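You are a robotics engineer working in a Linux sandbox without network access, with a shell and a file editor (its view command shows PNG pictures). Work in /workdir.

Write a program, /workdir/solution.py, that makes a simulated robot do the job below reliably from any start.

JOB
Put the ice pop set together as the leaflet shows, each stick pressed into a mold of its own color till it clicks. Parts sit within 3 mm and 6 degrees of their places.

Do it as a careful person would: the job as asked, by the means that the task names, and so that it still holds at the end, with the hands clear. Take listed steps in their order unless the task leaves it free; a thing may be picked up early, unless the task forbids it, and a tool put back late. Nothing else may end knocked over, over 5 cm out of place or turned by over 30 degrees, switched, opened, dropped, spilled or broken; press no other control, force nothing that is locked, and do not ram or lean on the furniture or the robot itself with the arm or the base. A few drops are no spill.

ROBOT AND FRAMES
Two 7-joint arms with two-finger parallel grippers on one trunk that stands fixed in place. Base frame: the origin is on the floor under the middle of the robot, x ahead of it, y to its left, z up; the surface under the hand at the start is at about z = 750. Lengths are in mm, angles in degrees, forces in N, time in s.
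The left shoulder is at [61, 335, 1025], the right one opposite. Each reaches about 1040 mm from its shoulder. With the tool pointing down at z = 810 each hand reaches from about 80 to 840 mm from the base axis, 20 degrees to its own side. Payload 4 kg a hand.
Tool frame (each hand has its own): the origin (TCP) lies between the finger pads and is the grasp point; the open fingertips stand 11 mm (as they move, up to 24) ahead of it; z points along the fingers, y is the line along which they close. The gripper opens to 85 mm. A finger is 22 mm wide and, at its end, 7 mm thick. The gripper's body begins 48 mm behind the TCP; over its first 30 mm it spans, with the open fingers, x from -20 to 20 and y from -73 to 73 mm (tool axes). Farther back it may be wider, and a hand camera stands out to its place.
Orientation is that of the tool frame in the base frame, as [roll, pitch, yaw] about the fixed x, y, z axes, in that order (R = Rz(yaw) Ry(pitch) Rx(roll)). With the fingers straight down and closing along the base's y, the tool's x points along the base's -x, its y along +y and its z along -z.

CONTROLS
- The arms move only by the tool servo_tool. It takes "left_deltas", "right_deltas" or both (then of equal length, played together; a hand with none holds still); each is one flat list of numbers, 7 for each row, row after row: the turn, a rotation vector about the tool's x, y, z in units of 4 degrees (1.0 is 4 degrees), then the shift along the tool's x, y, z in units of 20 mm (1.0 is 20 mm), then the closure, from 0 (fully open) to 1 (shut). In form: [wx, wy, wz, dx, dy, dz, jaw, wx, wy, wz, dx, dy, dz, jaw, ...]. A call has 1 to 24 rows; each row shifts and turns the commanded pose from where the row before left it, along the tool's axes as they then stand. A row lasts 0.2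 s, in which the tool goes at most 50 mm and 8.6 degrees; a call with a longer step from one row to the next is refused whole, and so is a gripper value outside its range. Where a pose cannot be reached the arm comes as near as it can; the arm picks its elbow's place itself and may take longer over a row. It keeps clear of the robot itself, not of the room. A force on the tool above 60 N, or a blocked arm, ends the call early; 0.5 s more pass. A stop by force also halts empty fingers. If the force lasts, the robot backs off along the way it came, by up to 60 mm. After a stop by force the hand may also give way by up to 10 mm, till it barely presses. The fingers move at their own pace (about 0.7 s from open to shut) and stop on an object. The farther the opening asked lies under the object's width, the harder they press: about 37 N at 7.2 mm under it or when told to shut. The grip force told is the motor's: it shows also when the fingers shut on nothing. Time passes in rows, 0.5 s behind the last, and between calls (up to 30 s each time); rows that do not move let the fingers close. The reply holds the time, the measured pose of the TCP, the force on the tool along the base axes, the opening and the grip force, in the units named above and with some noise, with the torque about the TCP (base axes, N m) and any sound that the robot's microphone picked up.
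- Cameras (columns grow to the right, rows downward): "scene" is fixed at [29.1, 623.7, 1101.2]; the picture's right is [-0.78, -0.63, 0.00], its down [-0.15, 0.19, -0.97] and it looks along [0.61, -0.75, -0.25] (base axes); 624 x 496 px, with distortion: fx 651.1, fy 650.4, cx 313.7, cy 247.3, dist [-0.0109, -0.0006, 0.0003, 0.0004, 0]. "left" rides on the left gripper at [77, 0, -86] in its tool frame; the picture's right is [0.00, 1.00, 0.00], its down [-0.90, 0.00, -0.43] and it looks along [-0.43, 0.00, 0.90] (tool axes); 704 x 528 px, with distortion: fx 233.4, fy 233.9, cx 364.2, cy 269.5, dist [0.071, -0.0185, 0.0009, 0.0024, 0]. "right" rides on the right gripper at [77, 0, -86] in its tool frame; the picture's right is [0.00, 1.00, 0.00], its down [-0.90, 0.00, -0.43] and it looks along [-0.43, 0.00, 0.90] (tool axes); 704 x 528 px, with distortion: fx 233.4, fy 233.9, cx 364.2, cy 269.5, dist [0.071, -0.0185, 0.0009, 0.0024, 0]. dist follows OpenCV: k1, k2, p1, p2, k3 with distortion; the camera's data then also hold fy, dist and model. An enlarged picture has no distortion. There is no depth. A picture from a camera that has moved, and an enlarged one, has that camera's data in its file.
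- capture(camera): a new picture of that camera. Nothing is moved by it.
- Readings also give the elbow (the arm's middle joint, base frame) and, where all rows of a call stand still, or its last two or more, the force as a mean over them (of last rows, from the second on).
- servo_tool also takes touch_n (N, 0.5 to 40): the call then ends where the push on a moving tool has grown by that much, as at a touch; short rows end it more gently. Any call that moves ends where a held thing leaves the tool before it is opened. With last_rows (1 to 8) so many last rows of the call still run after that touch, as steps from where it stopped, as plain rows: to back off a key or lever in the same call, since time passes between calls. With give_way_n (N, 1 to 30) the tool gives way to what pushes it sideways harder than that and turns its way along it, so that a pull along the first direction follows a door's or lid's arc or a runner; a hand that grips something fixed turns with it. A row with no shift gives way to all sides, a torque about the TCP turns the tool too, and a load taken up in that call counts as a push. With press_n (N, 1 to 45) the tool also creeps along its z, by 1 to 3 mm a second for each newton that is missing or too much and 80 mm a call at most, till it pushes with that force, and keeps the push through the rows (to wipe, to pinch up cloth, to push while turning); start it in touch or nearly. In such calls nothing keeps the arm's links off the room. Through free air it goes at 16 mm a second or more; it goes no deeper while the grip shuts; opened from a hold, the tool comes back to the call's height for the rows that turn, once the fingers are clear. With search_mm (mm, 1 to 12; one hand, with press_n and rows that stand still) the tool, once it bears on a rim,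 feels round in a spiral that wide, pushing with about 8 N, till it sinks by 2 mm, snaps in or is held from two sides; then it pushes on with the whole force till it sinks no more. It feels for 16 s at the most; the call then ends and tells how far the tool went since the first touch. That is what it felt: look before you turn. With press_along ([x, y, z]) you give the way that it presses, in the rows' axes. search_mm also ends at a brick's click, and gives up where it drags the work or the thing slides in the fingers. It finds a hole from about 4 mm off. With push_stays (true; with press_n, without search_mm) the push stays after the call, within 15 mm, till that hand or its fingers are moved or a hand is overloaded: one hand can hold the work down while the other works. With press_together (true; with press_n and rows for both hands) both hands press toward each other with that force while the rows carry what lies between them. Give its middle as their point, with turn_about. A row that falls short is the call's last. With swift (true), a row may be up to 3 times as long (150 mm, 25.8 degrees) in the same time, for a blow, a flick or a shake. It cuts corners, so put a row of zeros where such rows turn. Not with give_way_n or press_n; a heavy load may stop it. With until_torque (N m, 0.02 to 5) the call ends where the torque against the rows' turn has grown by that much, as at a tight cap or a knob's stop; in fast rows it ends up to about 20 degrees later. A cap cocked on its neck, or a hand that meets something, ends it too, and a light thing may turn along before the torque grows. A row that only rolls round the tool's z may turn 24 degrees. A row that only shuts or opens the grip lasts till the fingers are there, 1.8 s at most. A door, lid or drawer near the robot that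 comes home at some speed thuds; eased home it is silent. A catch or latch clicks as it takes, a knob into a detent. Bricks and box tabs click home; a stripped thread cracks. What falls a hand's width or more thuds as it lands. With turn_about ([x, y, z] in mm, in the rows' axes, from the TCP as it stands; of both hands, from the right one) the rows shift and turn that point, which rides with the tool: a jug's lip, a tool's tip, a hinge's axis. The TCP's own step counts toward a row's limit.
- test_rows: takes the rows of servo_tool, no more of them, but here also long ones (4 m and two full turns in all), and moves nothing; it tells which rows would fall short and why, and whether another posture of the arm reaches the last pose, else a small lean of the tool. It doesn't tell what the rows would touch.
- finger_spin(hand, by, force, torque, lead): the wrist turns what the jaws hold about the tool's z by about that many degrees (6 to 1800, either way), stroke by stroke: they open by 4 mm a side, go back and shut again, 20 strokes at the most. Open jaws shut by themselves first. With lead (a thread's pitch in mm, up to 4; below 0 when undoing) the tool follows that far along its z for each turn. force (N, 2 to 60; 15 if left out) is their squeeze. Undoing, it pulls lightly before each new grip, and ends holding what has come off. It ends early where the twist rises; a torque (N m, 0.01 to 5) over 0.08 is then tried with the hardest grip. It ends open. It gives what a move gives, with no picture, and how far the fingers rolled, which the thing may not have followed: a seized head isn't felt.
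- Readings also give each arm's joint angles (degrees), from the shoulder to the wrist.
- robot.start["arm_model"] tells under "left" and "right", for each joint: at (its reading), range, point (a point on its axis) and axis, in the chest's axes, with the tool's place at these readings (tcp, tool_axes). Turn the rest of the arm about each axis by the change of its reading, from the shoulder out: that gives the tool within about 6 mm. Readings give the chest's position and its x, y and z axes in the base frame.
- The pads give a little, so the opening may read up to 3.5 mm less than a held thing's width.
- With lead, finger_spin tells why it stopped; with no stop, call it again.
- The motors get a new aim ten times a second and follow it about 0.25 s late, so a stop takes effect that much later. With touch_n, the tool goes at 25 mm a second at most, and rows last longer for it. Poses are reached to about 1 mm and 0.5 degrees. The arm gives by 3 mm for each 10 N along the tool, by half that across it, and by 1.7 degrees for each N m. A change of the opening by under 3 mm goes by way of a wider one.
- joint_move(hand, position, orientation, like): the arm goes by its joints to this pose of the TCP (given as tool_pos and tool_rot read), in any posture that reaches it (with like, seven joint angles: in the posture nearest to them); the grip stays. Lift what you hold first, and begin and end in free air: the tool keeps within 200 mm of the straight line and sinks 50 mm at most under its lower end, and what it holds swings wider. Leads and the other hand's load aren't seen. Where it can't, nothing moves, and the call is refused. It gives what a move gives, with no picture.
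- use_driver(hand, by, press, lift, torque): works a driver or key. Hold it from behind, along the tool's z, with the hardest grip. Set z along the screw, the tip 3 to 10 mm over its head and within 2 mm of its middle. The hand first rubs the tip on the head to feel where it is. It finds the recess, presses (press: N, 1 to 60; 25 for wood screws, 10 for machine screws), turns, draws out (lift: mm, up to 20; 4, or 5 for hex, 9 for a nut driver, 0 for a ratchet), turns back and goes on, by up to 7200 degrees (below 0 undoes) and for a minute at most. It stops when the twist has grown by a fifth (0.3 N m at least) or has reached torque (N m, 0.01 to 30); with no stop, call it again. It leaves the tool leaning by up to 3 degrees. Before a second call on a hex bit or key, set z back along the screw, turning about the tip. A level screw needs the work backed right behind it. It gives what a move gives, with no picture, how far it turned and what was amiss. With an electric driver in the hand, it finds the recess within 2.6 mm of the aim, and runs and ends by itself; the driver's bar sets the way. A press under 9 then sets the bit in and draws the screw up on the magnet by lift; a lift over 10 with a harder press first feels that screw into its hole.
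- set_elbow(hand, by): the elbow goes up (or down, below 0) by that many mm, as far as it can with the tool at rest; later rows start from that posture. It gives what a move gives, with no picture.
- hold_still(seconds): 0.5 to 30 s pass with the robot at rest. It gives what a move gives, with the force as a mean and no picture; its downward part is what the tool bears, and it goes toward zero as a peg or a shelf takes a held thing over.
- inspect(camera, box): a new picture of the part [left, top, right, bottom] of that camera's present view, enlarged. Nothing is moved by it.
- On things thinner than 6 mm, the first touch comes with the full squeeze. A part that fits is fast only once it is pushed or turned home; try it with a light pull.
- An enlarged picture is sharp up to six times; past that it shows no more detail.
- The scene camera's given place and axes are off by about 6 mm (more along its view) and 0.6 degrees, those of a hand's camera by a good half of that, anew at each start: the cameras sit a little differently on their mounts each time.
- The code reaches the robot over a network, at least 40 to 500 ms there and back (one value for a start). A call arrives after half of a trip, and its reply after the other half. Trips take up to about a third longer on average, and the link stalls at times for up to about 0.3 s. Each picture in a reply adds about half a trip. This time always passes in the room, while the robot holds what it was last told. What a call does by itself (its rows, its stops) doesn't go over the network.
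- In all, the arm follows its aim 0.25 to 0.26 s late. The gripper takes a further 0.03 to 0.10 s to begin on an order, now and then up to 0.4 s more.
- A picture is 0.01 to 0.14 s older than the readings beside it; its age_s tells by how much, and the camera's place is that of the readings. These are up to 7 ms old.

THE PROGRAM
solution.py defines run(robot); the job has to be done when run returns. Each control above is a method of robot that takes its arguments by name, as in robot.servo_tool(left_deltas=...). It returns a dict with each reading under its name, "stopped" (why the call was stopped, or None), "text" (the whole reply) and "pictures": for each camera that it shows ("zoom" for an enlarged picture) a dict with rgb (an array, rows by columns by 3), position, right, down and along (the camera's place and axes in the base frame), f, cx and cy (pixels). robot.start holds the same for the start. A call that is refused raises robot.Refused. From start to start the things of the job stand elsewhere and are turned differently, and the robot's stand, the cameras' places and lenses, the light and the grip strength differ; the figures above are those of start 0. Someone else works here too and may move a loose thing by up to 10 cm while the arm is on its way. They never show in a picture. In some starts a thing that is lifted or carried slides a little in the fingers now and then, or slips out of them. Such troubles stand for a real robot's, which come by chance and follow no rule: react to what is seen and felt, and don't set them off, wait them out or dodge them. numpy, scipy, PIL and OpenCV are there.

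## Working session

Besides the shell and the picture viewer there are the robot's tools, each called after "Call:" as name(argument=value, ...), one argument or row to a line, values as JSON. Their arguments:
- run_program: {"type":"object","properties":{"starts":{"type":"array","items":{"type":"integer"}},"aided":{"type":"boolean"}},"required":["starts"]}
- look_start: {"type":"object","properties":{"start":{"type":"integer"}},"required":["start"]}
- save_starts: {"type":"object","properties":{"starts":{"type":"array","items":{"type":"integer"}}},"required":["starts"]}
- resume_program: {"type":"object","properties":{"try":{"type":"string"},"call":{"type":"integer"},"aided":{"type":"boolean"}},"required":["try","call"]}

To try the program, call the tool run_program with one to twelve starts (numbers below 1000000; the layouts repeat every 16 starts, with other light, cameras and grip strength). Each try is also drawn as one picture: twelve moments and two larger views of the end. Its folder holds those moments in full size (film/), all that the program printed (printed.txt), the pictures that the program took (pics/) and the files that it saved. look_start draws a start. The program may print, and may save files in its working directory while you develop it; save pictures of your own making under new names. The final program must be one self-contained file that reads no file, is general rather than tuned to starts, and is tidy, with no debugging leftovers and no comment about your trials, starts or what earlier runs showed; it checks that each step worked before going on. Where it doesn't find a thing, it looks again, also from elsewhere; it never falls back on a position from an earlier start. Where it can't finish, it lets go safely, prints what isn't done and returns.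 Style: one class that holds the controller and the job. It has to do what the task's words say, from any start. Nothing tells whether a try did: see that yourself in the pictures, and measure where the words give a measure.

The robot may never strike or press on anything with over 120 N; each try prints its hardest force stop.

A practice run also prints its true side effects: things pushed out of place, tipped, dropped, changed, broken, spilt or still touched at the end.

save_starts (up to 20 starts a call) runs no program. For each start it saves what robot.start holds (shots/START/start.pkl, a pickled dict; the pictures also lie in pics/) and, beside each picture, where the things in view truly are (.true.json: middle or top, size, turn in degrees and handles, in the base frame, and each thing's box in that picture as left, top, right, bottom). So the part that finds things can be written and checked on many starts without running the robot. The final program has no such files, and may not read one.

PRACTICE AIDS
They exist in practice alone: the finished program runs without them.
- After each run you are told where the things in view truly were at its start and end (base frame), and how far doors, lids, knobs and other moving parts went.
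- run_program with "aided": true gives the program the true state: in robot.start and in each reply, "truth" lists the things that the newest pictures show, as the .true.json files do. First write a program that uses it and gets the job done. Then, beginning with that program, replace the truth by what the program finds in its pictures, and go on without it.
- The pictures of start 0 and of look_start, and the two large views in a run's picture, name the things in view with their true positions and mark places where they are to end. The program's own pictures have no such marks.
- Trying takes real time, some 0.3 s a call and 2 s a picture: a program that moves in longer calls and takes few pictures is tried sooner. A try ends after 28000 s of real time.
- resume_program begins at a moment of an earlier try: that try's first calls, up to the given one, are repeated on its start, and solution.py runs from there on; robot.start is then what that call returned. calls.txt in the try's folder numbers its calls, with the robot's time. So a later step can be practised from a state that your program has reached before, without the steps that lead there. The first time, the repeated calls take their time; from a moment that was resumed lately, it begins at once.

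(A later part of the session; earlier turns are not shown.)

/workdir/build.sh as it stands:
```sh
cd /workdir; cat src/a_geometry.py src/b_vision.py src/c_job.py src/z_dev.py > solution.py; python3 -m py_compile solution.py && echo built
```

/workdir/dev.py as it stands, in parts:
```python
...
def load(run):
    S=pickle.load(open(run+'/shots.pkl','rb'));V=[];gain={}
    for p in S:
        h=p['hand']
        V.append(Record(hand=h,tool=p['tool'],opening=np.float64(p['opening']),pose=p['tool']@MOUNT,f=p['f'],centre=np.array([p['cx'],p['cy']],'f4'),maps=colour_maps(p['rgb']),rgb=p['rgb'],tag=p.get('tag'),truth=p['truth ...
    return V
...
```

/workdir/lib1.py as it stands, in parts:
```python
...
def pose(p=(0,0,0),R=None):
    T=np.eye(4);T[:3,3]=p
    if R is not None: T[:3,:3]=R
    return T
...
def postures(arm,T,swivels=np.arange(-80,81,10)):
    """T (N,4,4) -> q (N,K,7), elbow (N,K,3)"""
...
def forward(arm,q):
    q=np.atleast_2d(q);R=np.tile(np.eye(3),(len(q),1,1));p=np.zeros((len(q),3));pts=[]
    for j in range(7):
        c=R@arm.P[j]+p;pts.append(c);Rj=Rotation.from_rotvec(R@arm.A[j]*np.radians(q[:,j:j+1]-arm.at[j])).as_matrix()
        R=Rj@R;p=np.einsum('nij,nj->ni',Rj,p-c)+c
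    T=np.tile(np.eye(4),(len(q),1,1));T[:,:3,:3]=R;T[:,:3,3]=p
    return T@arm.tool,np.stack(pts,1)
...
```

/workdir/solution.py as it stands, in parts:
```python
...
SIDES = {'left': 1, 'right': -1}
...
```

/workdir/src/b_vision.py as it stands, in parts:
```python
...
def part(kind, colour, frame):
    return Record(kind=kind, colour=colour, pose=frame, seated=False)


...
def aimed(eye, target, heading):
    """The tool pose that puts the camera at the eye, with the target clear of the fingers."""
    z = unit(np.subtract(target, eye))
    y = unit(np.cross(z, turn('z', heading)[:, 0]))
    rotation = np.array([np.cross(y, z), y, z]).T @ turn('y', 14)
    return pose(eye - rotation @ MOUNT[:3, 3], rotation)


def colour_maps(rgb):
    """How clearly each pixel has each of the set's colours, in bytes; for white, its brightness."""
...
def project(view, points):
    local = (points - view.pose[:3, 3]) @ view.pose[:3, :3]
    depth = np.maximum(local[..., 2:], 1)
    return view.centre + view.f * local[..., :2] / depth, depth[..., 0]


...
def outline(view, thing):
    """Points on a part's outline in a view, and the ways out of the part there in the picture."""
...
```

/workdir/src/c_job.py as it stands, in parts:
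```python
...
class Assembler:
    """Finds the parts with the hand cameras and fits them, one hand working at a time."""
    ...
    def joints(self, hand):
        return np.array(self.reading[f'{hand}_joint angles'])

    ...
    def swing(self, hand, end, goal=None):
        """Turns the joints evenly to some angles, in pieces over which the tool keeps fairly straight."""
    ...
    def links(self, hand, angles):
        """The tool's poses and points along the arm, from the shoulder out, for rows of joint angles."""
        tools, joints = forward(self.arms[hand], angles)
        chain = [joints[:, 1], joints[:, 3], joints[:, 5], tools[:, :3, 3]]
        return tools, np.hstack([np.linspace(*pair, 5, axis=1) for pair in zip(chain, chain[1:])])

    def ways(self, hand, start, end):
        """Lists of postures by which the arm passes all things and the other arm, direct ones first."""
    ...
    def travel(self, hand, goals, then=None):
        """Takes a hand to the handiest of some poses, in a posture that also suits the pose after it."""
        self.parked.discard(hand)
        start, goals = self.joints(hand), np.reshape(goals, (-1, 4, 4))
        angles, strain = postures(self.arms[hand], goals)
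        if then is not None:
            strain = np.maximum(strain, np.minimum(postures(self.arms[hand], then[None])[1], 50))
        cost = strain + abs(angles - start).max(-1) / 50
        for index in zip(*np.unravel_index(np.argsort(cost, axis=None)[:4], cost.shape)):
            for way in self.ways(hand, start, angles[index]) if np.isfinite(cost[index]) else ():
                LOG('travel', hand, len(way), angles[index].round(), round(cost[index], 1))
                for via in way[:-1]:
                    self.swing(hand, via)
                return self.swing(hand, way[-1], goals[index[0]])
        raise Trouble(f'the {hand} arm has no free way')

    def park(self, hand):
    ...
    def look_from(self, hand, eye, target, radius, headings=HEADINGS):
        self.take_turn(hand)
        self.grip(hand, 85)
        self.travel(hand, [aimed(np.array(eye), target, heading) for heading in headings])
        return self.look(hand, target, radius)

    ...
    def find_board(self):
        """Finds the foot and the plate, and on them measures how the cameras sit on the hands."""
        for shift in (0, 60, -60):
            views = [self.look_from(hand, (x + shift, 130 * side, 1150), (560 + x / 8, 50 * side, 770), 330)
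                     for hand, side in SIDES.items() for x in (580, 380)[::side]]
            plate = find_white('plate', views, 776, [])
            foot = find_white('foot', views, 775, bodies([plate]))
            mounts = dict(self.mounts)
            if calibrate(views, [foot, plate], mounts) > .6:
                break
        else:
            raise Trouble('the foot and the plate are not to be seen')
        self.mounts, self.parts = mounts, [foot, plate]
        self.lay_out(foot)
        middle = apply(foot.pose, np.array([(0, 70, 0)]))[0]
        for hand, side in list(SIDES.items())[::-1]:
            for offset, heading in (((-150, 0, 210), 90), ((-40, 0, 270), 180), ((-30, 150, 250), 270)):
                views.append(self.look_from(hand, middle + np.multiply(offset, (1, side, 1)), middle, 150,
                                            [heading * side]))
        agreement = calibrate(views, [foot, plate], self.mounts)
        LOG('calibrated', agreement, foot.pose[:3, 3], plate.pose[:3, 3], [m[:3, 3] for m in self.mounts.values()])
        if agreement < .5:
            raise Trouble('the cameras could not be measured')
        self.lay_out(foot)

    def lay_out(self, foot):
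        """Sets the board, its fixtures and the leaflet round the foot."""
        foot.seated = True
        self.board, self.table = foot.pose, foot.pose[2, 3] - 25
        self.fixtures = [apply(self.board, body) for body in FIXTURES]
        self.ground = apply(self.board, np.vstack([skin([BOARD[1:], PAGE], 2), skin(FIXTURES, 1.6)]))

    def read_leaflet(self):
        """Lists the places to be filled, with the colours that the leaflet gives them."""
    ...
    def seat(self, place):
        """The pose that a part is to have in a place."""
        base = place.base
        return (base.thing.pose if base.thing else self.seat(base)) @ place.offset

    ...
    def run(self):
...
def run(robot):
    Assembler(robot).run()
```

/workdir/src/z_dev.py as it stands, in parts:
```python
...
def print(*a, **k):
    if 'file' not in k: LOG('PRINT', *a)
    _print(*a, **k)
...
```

```bash
cd /workdir && cat dev.py t4.py; cat t2.py; ls runs; nproc; free -m
```

```text
import pickle,sys,time,glob
exec(''.join(open(f'/workdir/src/{n}.py').read() for n in ('a_geometry','b_vision')))
np.set_printoptions(suppress=True,linewidth=160,precision=2)
def load(run):
    S=pickle.load(open(run+'/shots.pkl','rb'));V=[];gain={}
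    for p in S:
        h=p['hand']
        V.append(Record(hand=h,tool=p['tool'],opening=np.float64(p['opening']),pose=p['tool']@MOUNT,f=p['f'],centre=np.array([p['cx'],p['cy']],'f4'),maps=colour_maps(p['rgb']),rgb=p['rgb'],tag=p.get('tag'),truth=p['truth']))
    return V
def truths(V):
    out=[]
    for v in V:
        for t in v.truth or []:
            if not any(t['name']==o['name'] and norm(np.subtract(t['centre'],o['centre']))<2 for o in out): out.append(t)
    return out
def draw(v,things,cov=None):
    im=v.rgb.copy()
    if cov is not None: im[cov>5000]=im[cov>5000]//2+np.array([0,0,100],'u1')
    for t in things:
        p,_=outline(v,t);u,_=project(v,p)
        for a in u:
            if abs(a).max()<3000: cv2.circle(im,tuple((a*16).astype(int)),12,(255,0,255),-1,cv2.LINE_AA,4)
    c=np.zeros((528,704,3),'u1');c[:min(528,im.shape[0]),:min(704,im.shape[1])]=im[:528,:704];return c
def show(ims,cols=3,sc=.8,name='v/m.png'):
    ims=list(ims);ims+=[ims[0]*0]*(-len(ims)%cols)
    M=np.vstack([np.hstack(ims[i:i+cols]) for i in range(0,len(ims),cols)]);cv2.imwrite('/workdir/'+name,cv2.resize(M,None,fx=sc,fy=sc,interpolation=cv2.INTER_AREA)[...,::-1])
def pp(T): return str(T[:3,3].round(1))+str(Rotation.from_matrix(T[:3,:3]).as_euler('ZXZ' if abs(T[2,2])<.99 else 'ZXY',degrees=True).round(1))
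def crop(v,x,cov,R=70,N=352,mode=None):
    c,z=project(v,x.pose[None,:3,3]);k=N/2/(R*v.f/z[0]);A=np.array([[k,0,N/2-k*c[0,0]],[0,k,N/2-k*c[0,1]]])
    im=cv2.warpAffine(v.rgb if mode is None else np.dstack([v.maps[x.colour]]*3),A,(N,N),flags=cv2.INTER_CUBIC)
    p,_,o=edges(v,x,cov,1.5)
    for a,b in zip(project(v,p)[0]@A[:,:2].T+A[:,2],o): cv2.circle(im,tuple((a*16).astype(int)),20,(255,255,255) if abs(b)<1.5 else (255,0,255) if b==b else (0,0,0),-1,cv2.LINE_AA,4)
    return im
# offline: plan a whole job from recorded survey views
import dev
from t2 import *
exec(open('/workdir/src/c_job.py').read(),dev.__dict__);dev.ERR=lambda t:''
def make(start,f,parts):
    r=pickle.load(open(f'/workdir/shots/{start%16}/start.pkl','rb'))
    a=dev.Assembler(Record(start=r,Refused=KeyError));a.parts=parts;a.lay_out(f)
    a.look_from=lambda *x:None;dev.read_panel=lambda *x:['red','green','yellow','red','green','yellow'];a.read_leaflet();return a
def play(a):
    for i in range(30):
        t=time.time();p=a.next_plan()
        if not p: break
        T=p.thing.pose@p.grasp;U=p.target@p.grasp
        print(p.thing.colour,p.thing.kind,p.thing.pose[:3,3].round(),p.hand,p.width,p.opening-p.width,'cost',round(p.cost,1),'tilt',np.degrees(np.arccos([-T[2,2],-U[2,2]])).round(),p.target[:3,3].round(),'' if p.place else 'STAGE',round(time.time()-t,1))
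        a.parked={h for h in SIDES if h!=p.hand}
        p.thing.pose=a.seat(p.place) if p.place else p.target
        if p.place: a.settle(p.thing,p.place)
    print('left:',[(x.colour,x.kind) for x in a.places if not x.thing])
if __name__=='__main__':
  for run in sys.argv[1:]:
    V,sv,f,p,F=scene(run);play(make(int(run.split('start')[1]),f,[f,p]+F))
import dev
from dev import *
if '-v' in sys.argv: dev.LOG=print
ALL=[('leg','blue')]*2+[(k,c) for k in('mold','stick') for c in('red','yellow','green')]*2
def scene(run):
    V=load(run);sv=[v for v in V if v.tag=='survey'];t=time.time()
    p=find_white('plate',sv,776,[]);f=find_white('foot',sv,775,bodies([p]))
    M=dict.fromkeys(SIDES,MOUNT);c=calibrate(V,[f,p],M);t1=time.time()
    fix=[apply(f.pose,b) for b in FIXTURES]
    F=[];x0,y0,z0=f.pose[:3,3]
    for least in (.8,.7,.6):
        miss=list(ALL)
        for x in F: miss.remove((x.kind,x.colour))
        if miss: F+=find_coloured(sv,fix,[f,p]+F,miss,[(200,y0-620,z0-21),(x0+245,y0+620,z0+110)],least)
    print(run,pp(f.pose),np.round(c,2),'time',round(t1-t,1),round(time.time()-t1,1),len(F))
    return V,sv,f,p,F
if __name__=='__main__':
  for run in sys.argv[1:]:
    if run[0]=='-':continue
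    V,sv,f,p,F=scene(run);TR=truths(V);o=[]
    for x in F:
        t=min((t for t in TR if x.kind in t['name'] and x.colour in t['name']),key=lambda t:norm(t['centre']-x.pose[:3,3]))
        e=x.pose[:3,3]-t['centre'];tl=np.degrees(np.arccos(x.pose[2,2]))
        o.append(f"{x.colour[0]}{x.kind[0]} {x.fit:.2f} {norm(e):.1f} {tl-t['tilt']:.0f}")
    print(' | '.join(o))
  show([draw(sv[i],F) for i in (2,3,4,8,9,10)])
002_start0
003_start0
004_start0
005_start0
006_start0
007_start0
008_start0
008_start14
008_start7
2
               total        used        free      shared  buff/cache   available
Mem:            3987         221        3863          13          52        3765
Swap:              0           0           0
```

Call:
run_program(
  starts=[3,7],
  aided=true,
)

```text
start 3: the program ran to its end; ended at 31 s after 13 calls; force stops 0; side effects: none; picture: runs/009_start3/film.png
truly, at the start (base frame, mm): blue stand leg middle [743.0, 205.0, 804.0], turned -90.0 degrees; blue stand leg middle [743.0, -145.0, 804.0], turned -90.0 degrees; white rack plate middle [748.0, 30.0, 776.0], turned -90.0 degrees; red ice pop mold middle [712.0, 369.0, 805.0], turned 137.0 degrees; yellow ice pop mold middle [513.0, 443.0, 805.0], turned 12.0 degrees; green ice pop mold middle [462.0, 56.0, 793.0], turned 16.0 degrees; green ice pop mold middle [496.0, 352.0, 805.0], turned -99.0 degrees; red ice pop mold middle [701.0, 288.0, 805.0], turned 17.0 degrees; yellow ice pop mold middle [468.0, 171.0, 793.0], turned -57.0 degrees; red ice pop stick middle [698.0, -199.0, 779.0], turned -151.0 degrees; yellow ice pop stick middle [672.0, -384.0, 779.0], turned -44.0 degrees; green ice pop stick middle [548.0, -354.0, 779.0], turned -129.0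 degrees; green ice pop stick middle [671.0, -275.0, 779.0], turned -169.0 degrees; red ice pop stick middle [423.0, -202.0, 767.0], turned 157.0 degrees; yellow ice pop stick middle [468.0, -234.0, 767.0], turned -3.0 degrees; ice pop stand foot middle [588.0, 30.0, 775.0], turned -90.0 degrees
truly, at the end (base frame, mm): blue stand leg middle [743.0, 205.0, 804.0], turned -90.0 degrees; blue stand leg middle [743.0, -145.0, 804.0], turned -90.0 degrees; white rack plate middle [748.0, 30.0, 776.0], turned -90.0 degrees; red ice pop mold middle [712.0, 369.0, 805.0], turned 137.0 degrees; yellow ice pop mold middle [513.0, 443.0, 805.0], turned 12.0 degrees; green ice pop mold middle [462.0, 56.0, 793.0], turned 16.0 degrees; green ice pop mold middle [496.0, 352.0, 805.0], turned -99.0 degrees; red ice pop mold middle [701.0, 288.0, 805.0], turned 17.0 degrees; yellow ice pop mold middle [468.0, 171.0, 793.0], turned -57.0 degrees; red ice pop stick middle [698.0, -199.0, 779.0], turned -151.0 degrees; yellow ice pop stick middle [672.0, -384.0, 779.0], turned -44.0 degrees; green ice pop stick middle [548.0, -354.0, 779.0], turned -129.0 degrees; green ice pop stick middle [671.0, -275.0, 779.0], turned -169.0 degrees; red ice pop stick middle [423.0, -202.0, 767.0], turned 157.0 degrees; yellow ice pop stick middle [468.0, -234.0, 767.0], turned -3.0 degrees; ice pop stand foot middle [588.0, 30.0, 775.0], turned -90.0 degrees
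Stopped: the right arm has no free way.
Not done: the whole set

start 7: the program ran to its end; ended at 37 s after 14 calls; force stops 0; side effects: none; picture: runs/009_start7/film.png
truly, at the start (base frame, mm): blue stand leg middle [693.0, 205.0, 804.0], turned -90.0 degrees; blue stand leg middle [693.0, -145.0, 804.0], turned -90.0 degrees; white rack plate middle [698.0, 30.0, 776.0], turned -90.0 degrees; red ice pop mold middle [686.0, 347.0, 805.0], turned -1.0 degrees; yellow ice pop mold middle [417.0, 354.0, 793.0], turned -16.0 degrees; green ice pop mold middle [378.0, 168.0, 763.0], turned 91.0 degrees; green ice pop mold middle [547.0, 438.0, 805.0], turned 103.0 degrees; red ice pop mold middle [697.0, 286.0, 805.0], turned -43.0 degrees; yellow ice pop mold middle [624.0, 435.0, 805.0], turned 162.0 degrees; red ice pop stick middle [391.0, -257.0, 767.0], turned 164.0 degrees; yellow ice pop stick middle [557.0, -407.0, 770.0], turned 88.0 degrees; green ice pop stick middle [689.0, -330.0, 779.0], turned 76.0 degrees; green ice pop stick middle [576.0, -132.0, 779.0], turned 115.0 degrees; red ice pop stick middle [459.0, -256.0, 779.0], turned -141.0 degrees; yellow ice pop stick middle [685.0, -208.0, 779.0], turned -126.0 degrees; ice pop stand foot middle [538.0, 30.0, 775.0], turned -90.0 degrees
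truly, at the end (base frame, mm): blue stand leg middle [693.0, 205.0, 804.0], turned -90.0 degrees; blue stand leg middle [693.0, -145.0, 804.0], turned -90.0 degrees; white rack plate middle [698.0, 30.0, 776.0], turned -90.0 degrees; red ice pop mold middle [686.0, 347.0, 805.0], turned -1.0 degrees; yellow ice pop mold middle [417.0, 354.0, 793.0], turned -16.0 degrees; green ice pop mold middle [378.0, 168.0, 763.0], turned 91.0 degrees; green ice pop mold middle [547.0, 438.0, 805.0], turned 103.0 degrees; red ice pop mold middle [697.0, 286.0, 805.0], turned -43.0 degrees; yellow ice pop mold middle [624.0, 435.0, 805.0], turned 162.0 degrees; red ice pop stick middle [391.0, -257.0, 767.0], turned 164.0 degrees; yellow ice pop stick middle [557.0, -407.0, 770.0], turned 88.0 degrees; green ice pop stick middle [689.0, -330.0, 779.0], turned 76.0 degrees; green ice pop stick middle [576.0, -132.0, 779.0], turned 115.0 degrees; red ice pop stick middle [459.0, -256.0, 779.0], turned -141.0 degrees; yellow ice pop stick middle [685.0, -208.0, 779.0], turned -126.0 degrees; ice pop stand foot middle [538.0, 30.0, 775.0], turned -90.0 degrees
Stopped: the right arm has no free way.
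Not done: the whole set
```

```bash
cd /workdir && cat runs/009_start3/log.txt; cat runs/009_start7/log.txt; cat runs/009_start7/calls.txt | cut -c1-250; cat src/core0.py | sed -n 60,118p
```

```text
0 #0 travel right 1 [-52.  16.  -0.  83. -13.  88. 144.] 1.2
3 #0 travel left 1 [  7.  41.  -0.  50. -22.  89. 131.] 0.7
6 #1 travel left 1 [-13.  10. -45.  94.   6.  59. 146.] 1.1
9 #2 travel left 1 [-52.  16.  -0.  83. -13.  88. 144.] 1.1
12 #2 travel right 1 [-13.  10. -45.  94.   6.  59. 146.] 1.0
15 #3 travel right 1 [  1.  41. -13.  50. -13.  87. 126.] 0.9
18 #4 travel right 1 [  49.   50.  -13.   70. -127.  -66.    3.] 4.2
31 #5 PRINT Stopped: the right arm has no free way.
31 #5 PRINT Not done: the whole set
31 #5 END wall 48 cpu 5 MB 150
0 #0 travel right 1 [-33.  17.  27.  83. -20.  91. 152.] 1.4
4 #0 travel left 1 [ 31.  18.  28.  95. -35.  53.  56.] 2.3
10 #1 travel left 1 [  9.  -6.  -0. 124. -36.  34. 113.] 1.5
14 #2 travel left 1 [-14.   9.  54.  98. -26.  81. 119.] 1.3
18 #2 travel right 1 [ 12.   1.   0. 108. -22.  48. 134.] 1.0
21 #3 travel right 1 [ 15.  28.  18.  78. -37.  72. 103.] 0.8
24 #4 travel right 1 [  53.   46.  -14.   77. -126.  -66.   -4.] 3.9
37 #5 PRINT Stopped: the right arm has no free way.
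37 #5 PRINT Not done: the whole set
37 #5 END wall 54 cpu 6 MB 152
1 3.5 s joint_move
2 6.7 s joint_move
3 10.0 s joint_move
4 10.2 s inspect
5 14.3 s joint_move
6 14.4 s inspect
7 18.0 s joint_move
8 21.2 s joint_move
9 21.4 s inspect
10 24.2 s joint_move
11 24.4 s inspect
12 32.4 s joint_move
13 36.6 s joint_move
14 36.8 s inspect
        tools, joints = forward(self.arms[hand], np.linspace(start, end, int(abs(end - start).max() / 2) + 3))
        points = thinned(np.vstack(hand_points(round(self.opening(hand)))), 10)
        room = headroom(self.heights[12], tools, points)
        links = lambda t, j: np.concatenate([np.linspace(a, b, 6, axis=1) for a, b in ((j[:, 1], j[:, 3]), (j[:, 3], j[:, 5]), (j[:, 5], t[:, :3, 3]))], 1)
        mine = links(tools, joints)
        gap = norm(mine[:, :, None] - links(*forward(self.arms[other], self.joints(other)[None])), axis=-1).min((1, 2))
        return (room.min() > min(10, room[0] - 2, room[-1] - 2) and gap.min() > min(190, gap[0] - 5)
                and joints[:, 3:, 2].min() > 900 and mine[:, 12:, 0].min() > 150)

    def travel(self, hand, goals):
        start, goals = self.joints(hand), np.reshape(goals, (-1, 4, 4))
        angles, strain = postures(self.arms[hand], goals)
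        cost = strain + abs(angles - start).max(-1) / 50
        for index in np.argsort(cost, axis=None)[:6]:
            which, posture = np.unravel_index(index, cost.shape)
            end = angles[which, posture]
            if np.isinf(cost[which, posture]):
                break
            if self.passable(hand, start, end):
                return self.swing(hand, end, goals[which])
            vias = (start + end) / 2 + np.random.default_rng(0).normal(size=(150, 7)) * np.linspace(5, 45, 150)[:, None]
            for via in np.clip(vias, self.arms[hand].limits[0] + 12, self.arms[hand].limits[1] - 12):
                if self.passable(hand, start, via) and self.passable(hand, via, end):
                    pass
                    self.swing(hand, via)
                    return self.swing(hand, end, goals[which])
        raise Trouble(f'the {hand} arm has no free way')

    def look(self, hand, target, radius):
        lens = self.robot.start['pictures'][hand]
        view = Record(pose=self.tool(hand) @ self.mounts[hand], f=lens['f'], centre=np.array([lens['cx'], lens['cy']]))
        pixels = project(view, target + solid((0, radius, radius))[0] @ self.tool(hand)[:3, :3].T)[0]
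        frame = np.clip([pixels.min(0), pixels.max(0)], 0, lens['rgb'].shape[1::-1]).astype(int)
        reply = self.robot.inspect(camera=hand, box=frame.ravel().tolist())
        picture = dict(reply['pictures']['zoom'])
        picture.update(hand=hand, tool=self.tool(hand), opening=self.opening(hand), truth=reply.get('truth'), box=frame)
        return picture

def run(robot):
    import pickle,time,json,glob,os
    t0=time.time()
    a=Assembler(robot);S=[]
    def park(h): a.travel(h,[aimed((330,560*SIDES[h],1150),(380,520*SIDES[h],750),k) for k in range(0,360,45)])
    try:
        park('right')
        for h,s in SIDES.items():
            for ex,ey in ((330,500),(560,480),(600,270),(340,280),(350,60),(600,40)):
                tg=np.array([ex*.55+240,ey*s*.85,770])
                a.travel(h,[aimed((ex,ey*s,1085),tg,k) for k in range(0,360,45)]);S.append(a.look(h,tg,330));S[-1]['tag']='survey'
            x0,y0=[t for p in S for t in p['truth'] if 'foot' in t['name']][0]['centre'][:2]
            tg=np.array([x0+70,y0,775])
            for off,k in (((-60,130*s,230),-90*s),((-20,0,190),0),((-170,0,170),90*s)):
                a.travel(h,aimed(tg+off,tg,k));S.append(a.look(h,tg,170));S[-1]['tag']='cal'
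            if h=='right':
                L=pose((x0,y0,775),turn('z',-90))@LEAFLET;tg=apply(L,np.array([[110,80,0.]]))[0]
                a.travel(h,[aimed(tg+(-300,0,200),tg,k) for k in (90,180,270)]);S.append(a.look(h,apply(L,np.array([[0,150,0.]]))[0],260));S[-1]['tag']='leaf';S.append(a.look(h,tg,110));S[-1]['tag']='leaf'
            else: park(h)
    except Trouble as e: print('TROUBLE',e)
    pickle.dump(S,open('shots.pkl','wb'));print('wall',time.time()-t0,a.reading['time'])
```

```bash
cd /workdir && cat > dev2.py <<'EOF'
import pickle,sys,time,glob
exec(''.join(open(f'/workdir/src/{n}.py').read() for n in ('a_geometry','b_vision','c_job')))
np.set_printoptions(suppress=True,linewidth=200,precision=1)
ERR=lambda t:''
def shots(run,maps=False):
    out=[]
    with open(f'/workdir/runs/{run}/shots.bin','rb') as f:
        while True:
            try: out.append(pickle.load(f))
            except EOFError: return out
def rgb(p): return cv2.imdecode(p['png'],1)
def view(p,mount=None):
    im=rgb(p);return Record(hand=p['hand'],tool=p['tool'],opening=np.float64(p['opening']),pose=p['tool']@(p['mount'] if mount is None else mount),f=p['f'],centre=np.array([p['cx'],p['cy']]),maps=colour_maps(im),rgb=im,truth=p['truth'])
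def things(p):
    o=[]
    for k,c,T,s in p['parts']: o.append(part(k,c,T));o[-1].seated=s
    return o
def draw(v,things,cov=None):
    im=v.rgb.copy()
    for t in things:
        p,_=outline(v,t);u,_=project(v,p)
        for a in u:
            if abs(a).max()<3000: cv2.circle(im,tuple((a*16).astype(int)),14,(255,0,255),-1,cv2.LINE_AA,4)
    c=np.zeros((528,704,3),'u1');c[:min(528,im.shape[0]),:min(704,im.shape[1])]=im[:528,:704];return c
def show(ims,cols=3,sc=.7,name='v/m.png'):
    ims=list(ims);cols=min(cols,len(ims));ims+=[ims[0]*0]*(-len(ims)%cols)
    M=np.vstack([np.hstack(ims[i:i+cols]) for i in range(0,len(ims),cols)]);cv2.imwrite('/workdir/'+name,cv2.resize(M,None,fx=sc,fy=sc,interpolation=cv2.INTER_AREA)[...,::-1])
def pp(T): return str(T[:3,3].round(1))+str(Rotation.from_matrix(T[:3,:3]).as_euler('ZXZ' if abs(T[2,2])<.99 else 'ZXY',degrees=True).round(1))
def agent(run,i):
    """an Assembler in the state of picture i of a run"""
    global read_panel
    p=shots(run)[i];start=int(run.split('start')[1].split('_')[0])
    r=pickle.load(open(f'/workdir/shots/{start%16}/start.pkl','rb'))
    a=Assembler(Record(start=r,Refused=KeyError));a.reading=dict(r)
    for h in SIDES:
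        a.reading[f'{h}_joint angles']=p['joints'][h];T=forward(a.arms[h],p['joints'][h][None])[0][0]
        a.reading[f'{h}_tool_pos']=T[:3,3];a.reading[f'{h}_tool_rot']=Rotation.from_matrix(T[:3,:3]).as_euler('xyz',degrees=True)
    a.parts=things(p)
    if a.parts:
        a.lay_out(a.parts[0]);keep=read_panel
        a.look_from=lambda *x:None;read_panel=lambda *x:['red','green','yellow','red','green','yellow'];a.read_leaflet();read_panel=keep;del a.look_from
        for pl in a.places:
            for t in a.parts[1:]:
                if t.seated and not pl.thing and pl.base.thing and t.kind==pl.kind and norm(a.seat(pl)[:3,3]-t.pose[:3,3])<8: pl.thing=t
    return a
if __name__=='__main__':
    S=shots(sys.argv[1]);show([draw(view(S[int(i)]),things(S[int(i)])) for i in sys.argv[2:]])
EOF
cat > t5.py <<'EOF'
from dev2 import *
a=agent('009_start7',4);m=a.board[:3,3]+(70,0,0);print(m,a.table)
g=aimed(m+(-40,0,270),m,-180);print(pp(g))
an,st=postures(a.arms['right'],g[None]);c=st+abs(an-a.joints('right')).max(-1)/50
for i in np.argsort(c[0])[:6]: print(an[0,i],c[0,i])
end=an[0,c[0].argmin()];T,arm=a.links('right',np.linspace(a.joints('right'),end,8));print(T[:,:3,3],T[:,2,2])
print(a.links('left',a.joints('left')[None])[0][0,:3,3])
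print(list(a.ways('right',a.joints('right'),end)))
EOF
python3 t5.py
```

```text
[607.8  30.2 775. ] 749.9542641233182
[636.1  30.2 951.9][   0.     0.  -174.4]
[-149.3  -71.5   18.2    0.   158.7  113.2  148.2] inf
[-149.3  -71.5   18.2    0.   158.7  113.2  148.2] inf
[-149.3  -71.5   18.2    0.   158.7  113.2  148.2] inf
[-149.3  -71.5   18.2    0.   158.7  113.2  148.2] inf
[-149.3  -71.5   18.2    0.   158.7  113.2  148.2] inf
[-149.3  -71.5   18.2    0.   158.7  113.2  148.2] inf
[[ 516.5   84.1  901. ]
 [ 820.7 -122.6 1336.2]
 [ 701.7 -402.9 1715. ]
 [ 407.8 -556.9 1879.3]
 [ -17.9 -489.6 1934. ]
 [-228.5   35.8 1789.8]
 [ 206.7  405.  1356.8]
 [ 628.4   25.6  953.2]] [-0.8 -0.1  0.5  0.6  0.7  0.4 -0.5 -1. ]
[ 312.4  578.3 1074.2]
[]
```

```bash
cd /workdir && python3 - <<'EOF'
import re
p='src/c_job.py';s=open(p).read()
s=s.replace("""        for index in zip(*np.unravel_index(np.argsort(cost, axis=None)[:4], cost.shape)):
            for way in self.ways(hand, start, angles[index]) if np.isfinite(cost[index]) else ():
""","""        for _ in range(5):
            index = np.unravel_index(cost.argmin(), cost.shape)
            for way in self.ways(hand, start, angles[index]) if np.isfinite(cost[index]) else ():
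""")
s=s.replace("""                return self.swing(hand, way[-1], goals[index[0]])
        raise""","""                return self.swing(hand, way[-1], goals[index[0]])
            cost[abs(angles - angles[index]).max(-1) < 25] = np.inf
        raise""")
s=s.replace("""            for offset, heading in (((-150, 0, 210), 90), ((-40, 0, 270), 180), ((-30, 150, 250), 270)):
                views.append(self.look_from(hand, middle + np.multiply(offset, (1, side, 1)), middle, 150,
                                            [heading * side]))
""","""            for x, y, z, heading in ((-110, 0, 250, 210), (-30, -40, 250, 290), (-10, 30, 230, 370)):
                views.append(self.look_from(hand, middle + (x, y * side, z), middle, 150,
                                            [(heading + by) * side for by in (-20, 0, 20)]))
""")
open(p,'w').write(s)
EOF
sh build.sh
```

```text
built
```

Call:
run_program(
  starts=[3,7],
  aided=true,
)

```text
start 3: the program ran to its end; ended at 1233 s after 618 calls; force stops 0; side effects: none; picture: runs/010_start3/film.png
truly, at the start (base frame, mm): blue stand leg middle [743.0, 205.0, 804.0], turned -90.0 degrees; blue stand leg middle [743.0, -145.0, 804.0], turned -90.0 degrees; white rack plate middle [748.0, 30.0, 776.0], turned -90.0 degrees; red ice pop mold middle [712.0, 369.0, 805.0], turned 137.0 degrees; yellow ice pop mold middle [513.0, 443.0, 805.0], turned 12.0 degrees; green ice pop mold middle [462.0, 56.0, 793.0], turned 16.0 degrees; green ice pop mold middle [496.0, 352.0, 805.0], turned -99.0 degrees; red ice pop mold middle [701.0, 288.0, 805.0], turned 17.0 degrees; yellow ice pop mold middle [468.0, 171.0, 793.0], turned -57.0 degrees; red ice pop stick middle [698.0, -199.0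, 779.0], turned -151.0 degrees; yellow ice pop stick middle [672.0, -384.0, 779.0], turned -44.0 degrees; green ice pop stick middle [548.0, -354.0, 779.0], turned -129.0 degrees; green ice pop stick middle [671.0, -275.0, 779.0], turned -169.0 degrees; red ice pop stick middle [423.0, -202.0, 767.0], turned 157.0 degrees; yellow ice pop stick middle [468.0, -234.0, 767.0], turned -3.0 degrees; ice pop stand foot middle [588.0, 30.0, 775.0], turned -90.0 degrees
truly, at the end (base frame, mm): blue stand leg middle [587.0, 138.0, 810.0], turned -90.0 degrees; blue stand leg middle [587.0, -78.0, 810.0], turned -90.0 degrees; white rack plate middle [587.0, 31.0, 852.0], turned -90.0 degrees; red ice pop mold middle [556.0, 30.0, 817.0], turned 89.0 degrees; yellow ice pop mold middle [556.0, -33.0, 817.0], turned 89.0 degrees; green ice pop mold middle [367.0, -266.0, 793.0], turned -112.0 degrees; green ice pop mold middle [556.0, 94.0, 817.0], turned 90.0 degrees; red ice pop mold middle [618.0, 95.0, 817.0], turned 90.0 degrees; yellow ice pop mold middle [618.0, 31.0, 817.0], turned -90.0 degrees; red ice pop stick middle [698.0, -199.0, 779.0], turned -151.0 degrees; yellow ice pop stick middle [672.0, -384.0, 779.0], turned -44.0 degrees; green ice pop stick middle [366.0, -268.0, 834.0], turned -111.0 degrees; green ice pop stick middle [671.0, -275.0, 779.0], turned -169.0 degrees; red ice pop stick middle [618.0, 94.0, 859.0], turned 87.0 degrees; yellow ice pop stick middle [618.0, 30.0, 859.0], turned 93.0 degrees; tray divider middle [438.0, 791.0, 788.0], turned -90.0 degrees
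the red stick does not go in; looking again
the right arm has no free way
the red stick does not go in; looking again
the left arm has no free way
the green stick does not go in; looking again
the green stick is no longer where it was; looking again
the left arm cannot go there: it found no way there; nothing moved; looking again
the left hand could not rise
the green stick does not go in; looking again
Not done: yellow mold, green mold, green stick, green stick, red stick, yellow stick

start 7: the program ran to its end; ended at 286 s after 114 calls; force stops 0; side effects: none; picture: runs/010_start7/film.png
truly, at the start (base frame, mm): blue stand leg middle [693.0, 205.0, 804.0], turned -90.0 degrees; blue stand leg middle [693.0, -145.0, 804.0], turned -90.0 degrees; white rack plate middle [698.0, 30.0, 776.0], turned -90.0 degrees; red ice pop mold middle [686.0, 347.0, 805.0], turned -1.0 degrees; yellow ice pop mold middle [417.0, 354.0, 793.0], turned -16.0 degrees; green ice pop mold middle [378.0, 168.0, 763.0], turned 91.0 degrees; green ice pop mold middle [547.0, 438.0, 805.0], turned 103.0 degrees; red ice pop mold middle [697.0, 286.0, 805.0], turned -43.0 degrees; yellow ice pop mold middle [624.0, 435.0, 805.0], turned 162.0 degrees; red ice pop stick middle [391.0, -257.0, 767.0], turned 164.0 degrees; yellow ice pop stick middle [557.0, -407.0, 770.0], turned 88.0 degrees; green ice pop stick middle [689.0, -330.0, 779.0], turned 76.0 degrees; green ice pop stick middle [576.0, -132.0, 779.0], turned 115.0 degrees; red ice pop stick middle [459.0, -256.0, 779.0], turned -141.0 degrees; yellow ice pop stick middle [685.0, -208.0, 779.0], turned -126.0 degrees; ice pop stand foot middle [538.0, 30.0, 775.0], turned -90.0 degrees
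truly, at the end (base frame, mm): blue stand leg middle [539.0, 183.0, 778.0], turned -90.0 degrees; blue stand leg middle [538.0, -78.0, 810.0], turned -90.0 degrees; white rack plate middle [698.0, 30.0, 776.0], turned -90.0 degrees; red ice pop mold middle [686.0, 347.0, 805.0], turned -1.0 degrees; yellow ice pop mold middle [417.0, 354.0, 793.0], turned -16.0 degrees; green ice pop mold middle [378.0, 168.0, 763.0], turned 91.0 degrees; green ice pop mold middle [547.0, 438.0, 805.0], turned 103.0 degrees; red ice pop mold middle [697.0, 286.0, 805.0], turned -43.0 degrees; yellow ice pop mold middle [624.0, 435.0, 805.0], turned 162.0 degrees; red ice pop stick middle [391.0, -257.0, 767.0], turned 164.0 degrees; yellow ice pop stick middle [557.0, -408.0, 770.0], turned 88.0 degrees; green ice pop stick middle [689.0, -330.0, 779.0], turned 76.0 degrees; green ice pop stick middle [576.0, -132.0, 779.0], turned 115.0 degrees; red ice pop stick middle [459.0, -256.0, 779.0], turned -141.0 degrees; yellow ice pop stick middle [685.0, -208.0, 779.0], turned -126.0 degrees; tray divider middle [388.0, 791.0, 788.0], turned -90.0 degrees
the blue leg slipped out; looking again
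Not done: blue leg, white plate, red mold, green mold, yellow mold, red mold, green mold, yellow mold, red stick, yellow stick, green stick, green stick, red stick, yellow stick
```

```bash
cd /workdir && grep -v ' travel ' runs/010_start7/log.txt | grep -v '^[0-9]* #[0-9]* \(red\|green\|yellow\|blue\) \[' | cut -c1-260
```

```text
56 #10 calibrated 0.93 [538.   30.5 774.4] [698.2  30.3 775.5] [array([ 73.8,   0.2, -81.2]), array([ 79.3,   1.1, -86.3])]
62 #11 leaflet 73 118 195.03 ['red', 'green', 'yellow', 'red', 'green', 'yellow']
114 #23 check white foot True 0.91 err [0.1 0.1 0.3] tilt 0/0
114 #23 check white plate False 0.96 err [ 0.2 -0.3 -0. ] tilt 0/0
114 #23 found red mold 0.96 err [ 0.8 -0.1  0.5] tilt 0/0
114 #23 found red mold 0.9 err [ 0.9 -0.5  0.2] tilt 0/0
114 #23 found red stick 0.97 err [-0.8  0.1  0.9] tilt 104/104
114 #23 found red stick 0.97 err [0.  0.4 0.6] tilt 104/104
114 #23 found yellow mold 0.99 err [0.2 0.5 1.1] tilt 0/0
114 #23 found yellow stick 0.93 err [0.1 0.1 0.7] tilt 104/104
114 #23 found yellow stick 0.94 err [-0.7 -0.4  0.7] tilt 104/104
114 #23 found green stick 0.93 err [-0.2  0.6  0.9] tilt 104/104
114 #23 found green mold 0.96 err [0.1 0.5 0.6] tilt 86/86
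114 #23 found green stick 0.95 err [-0.  -0.4  0.4] tilt 104/104
114 #23 found green mold 0.98 err [0.2 0.5 0.7] tilt 0/0
114 #23 found blue leg 0.97 err [ 0.6 -0.6 -0.1] tilt 0/0
114 #23 found blue leg 0.9 err [ 0.6  0.2 -0.8] tilt 1/0
114 #23 found yellow mold 0.97 err [0.5 0.2 0.1] tilt 0/0
114 #23 survey []
114 #23 PLAN blue leg [ 693.6 -144.8  803.2] right 8 22 0.1 [ 0.  0. -1.] [537.9 -77.9 810.3] True 114.5
147 #24 before grasp 0.68 [-0.  -0.  -0.4 -5.1  0.1  0. ] err [ 5.7  0.1 -0.8] tilt 1/0
151 #24 down -0.7 [ 0.1 -0.  -0.   0.2 -0.3  0.7]
152 #24 width 8.0 8
159 #25 in hand 0.94 [ 0.1 -4.5 -0.1 -5.8 -0.  11.8] err [ -2.2   0.3 -12.4] tilt 4/0
159 #25 base 0.96 [ 0.   0.  -0.  -0.4  0.6 -0. ] err [0.7 0.5 0.2] tilt 0/0
164 #25 press 5.5 [-0.2  0.4  5.5] [-0.9, -0.6, 0.5] False
164 #25   > servo_tool ['the right tool went since the first touch: [-0.2, -1.0, -0.4]']
182 #25 search 5.0 [ 0.2 -0.6  5. ] [1.3, 3.0, 5.1] False
184 #26 in hand 0.94 [ 0.1  0.2  0.   0.1  0.1 -0.3] err [ -1.5   0.2 -12. ] tilt 0/4
184 #26 base 0.96 [ 0.   0.   0.1 -0.  -0.4 -0. ] err [0.3 0.5 0.2] tilt 0/0
189 #26 press 5.5 [ 0.2 -0.1  5.5] [0.3, -0.5, 1.0] False
189 #26   > servo_tool ['the right tool went since the first touch: [-1.8, 0.2, -17.1]', 'stopped in row 3 (right hand): it sank and bears again, or is held from two sides; the commanded pose is now the measured one']
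194 #26 search -11.7 [ -1.7   0.3 -11.7] [0.1, 0.2, 1.3] False
198 #27 placed 0.94 [  -0.     0.  -180.     0.2   -0.    -0. ] err [0.4 0.5 0.3] tilt 0/0
198 #27 PLAN blue leg [693.6 204.4 803.9] left 8 22 0.4 [ 0.  0. -1.] [538.2 138.5 810.2] True 198.0
209 #28 before grasp 0.72 [-0.   0.   0.4 -4.9 -1.2  0. ] err [ 5.5  0.6 -0.1] tilt 0/0
212 #28 down -0.8 [ 0.1 -0.1 -0.1  0.2  0.   0.8]
214 #28 width 8.2 8
217 #28   > joint_move ['heard: thud', 'stopped (left hand): the held thing left the tool; the commanded pose is now the measured one']
220 #28 PRINT the blue leg slipped out; looking again
275 #40 check white foot True 0.96 err [ 0.4  0.3 -0.1] tilt 0/0
275 #40 check white plate False 0.98 err [0.1 0.2 0.1] tilt 0/0
275 #40 check red mold False 0.97 err [0.5 0.1 1.5] tilt 0/0
275 #40 check red mold False 0.95 err [0.4 0.2 0.7] tilt 0/0
275 #40 check red stick False 0.96 err [-0.3  0.1  0.9] tilt 104/104
275 #40 check red stick False 0.93 err [0.3 0.4 0.6] tilt 104/104
275 #40 check yellow mold False 0.99 err [0.4 0.4 0.7] tilt 0/0
275 #40 check yellow stick False 0.89 err [-0.2  0.2  1.8] tilt 104/104
275 #40 check yellow stick False 0.92 err [0.2 0.4 0.5] tilt 103/104
275 #40 check green stick False 0.94 err [-0.1  0.6  0.8] tilt 104/104
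275 #40 check green mold False 0.99 err [0.2 0.6 0.4] tilt 86/86
275 #40 check green stick False 0.94 err [-0.2 -0.   1. ] tilt 104/104
275 #40 check green mold False 0.98 err [0.3 0.5 1. ] tilt 0/0
275 #40 check blue leg True 0.91 err [-0.2  0.2 -0.6] tilt 0/0
275 #40 check yellow mold False 0.98 err [0.4 0.3 0.5] tilt 0/0
275 #40 found blue leg 0.97 err [ 0.3 -0.2  0.1] tilt 89/90
275 #40 survey []
286 #40 PRINT Not done: blue leg, white plate, red mold, green mold, yellow mold, red mold, green mold, yellow mold, red stick, yellow stick, green stick, green stick, red stick, yellow stick
286 #40 END wall 489 cpu 48 MB 242
```

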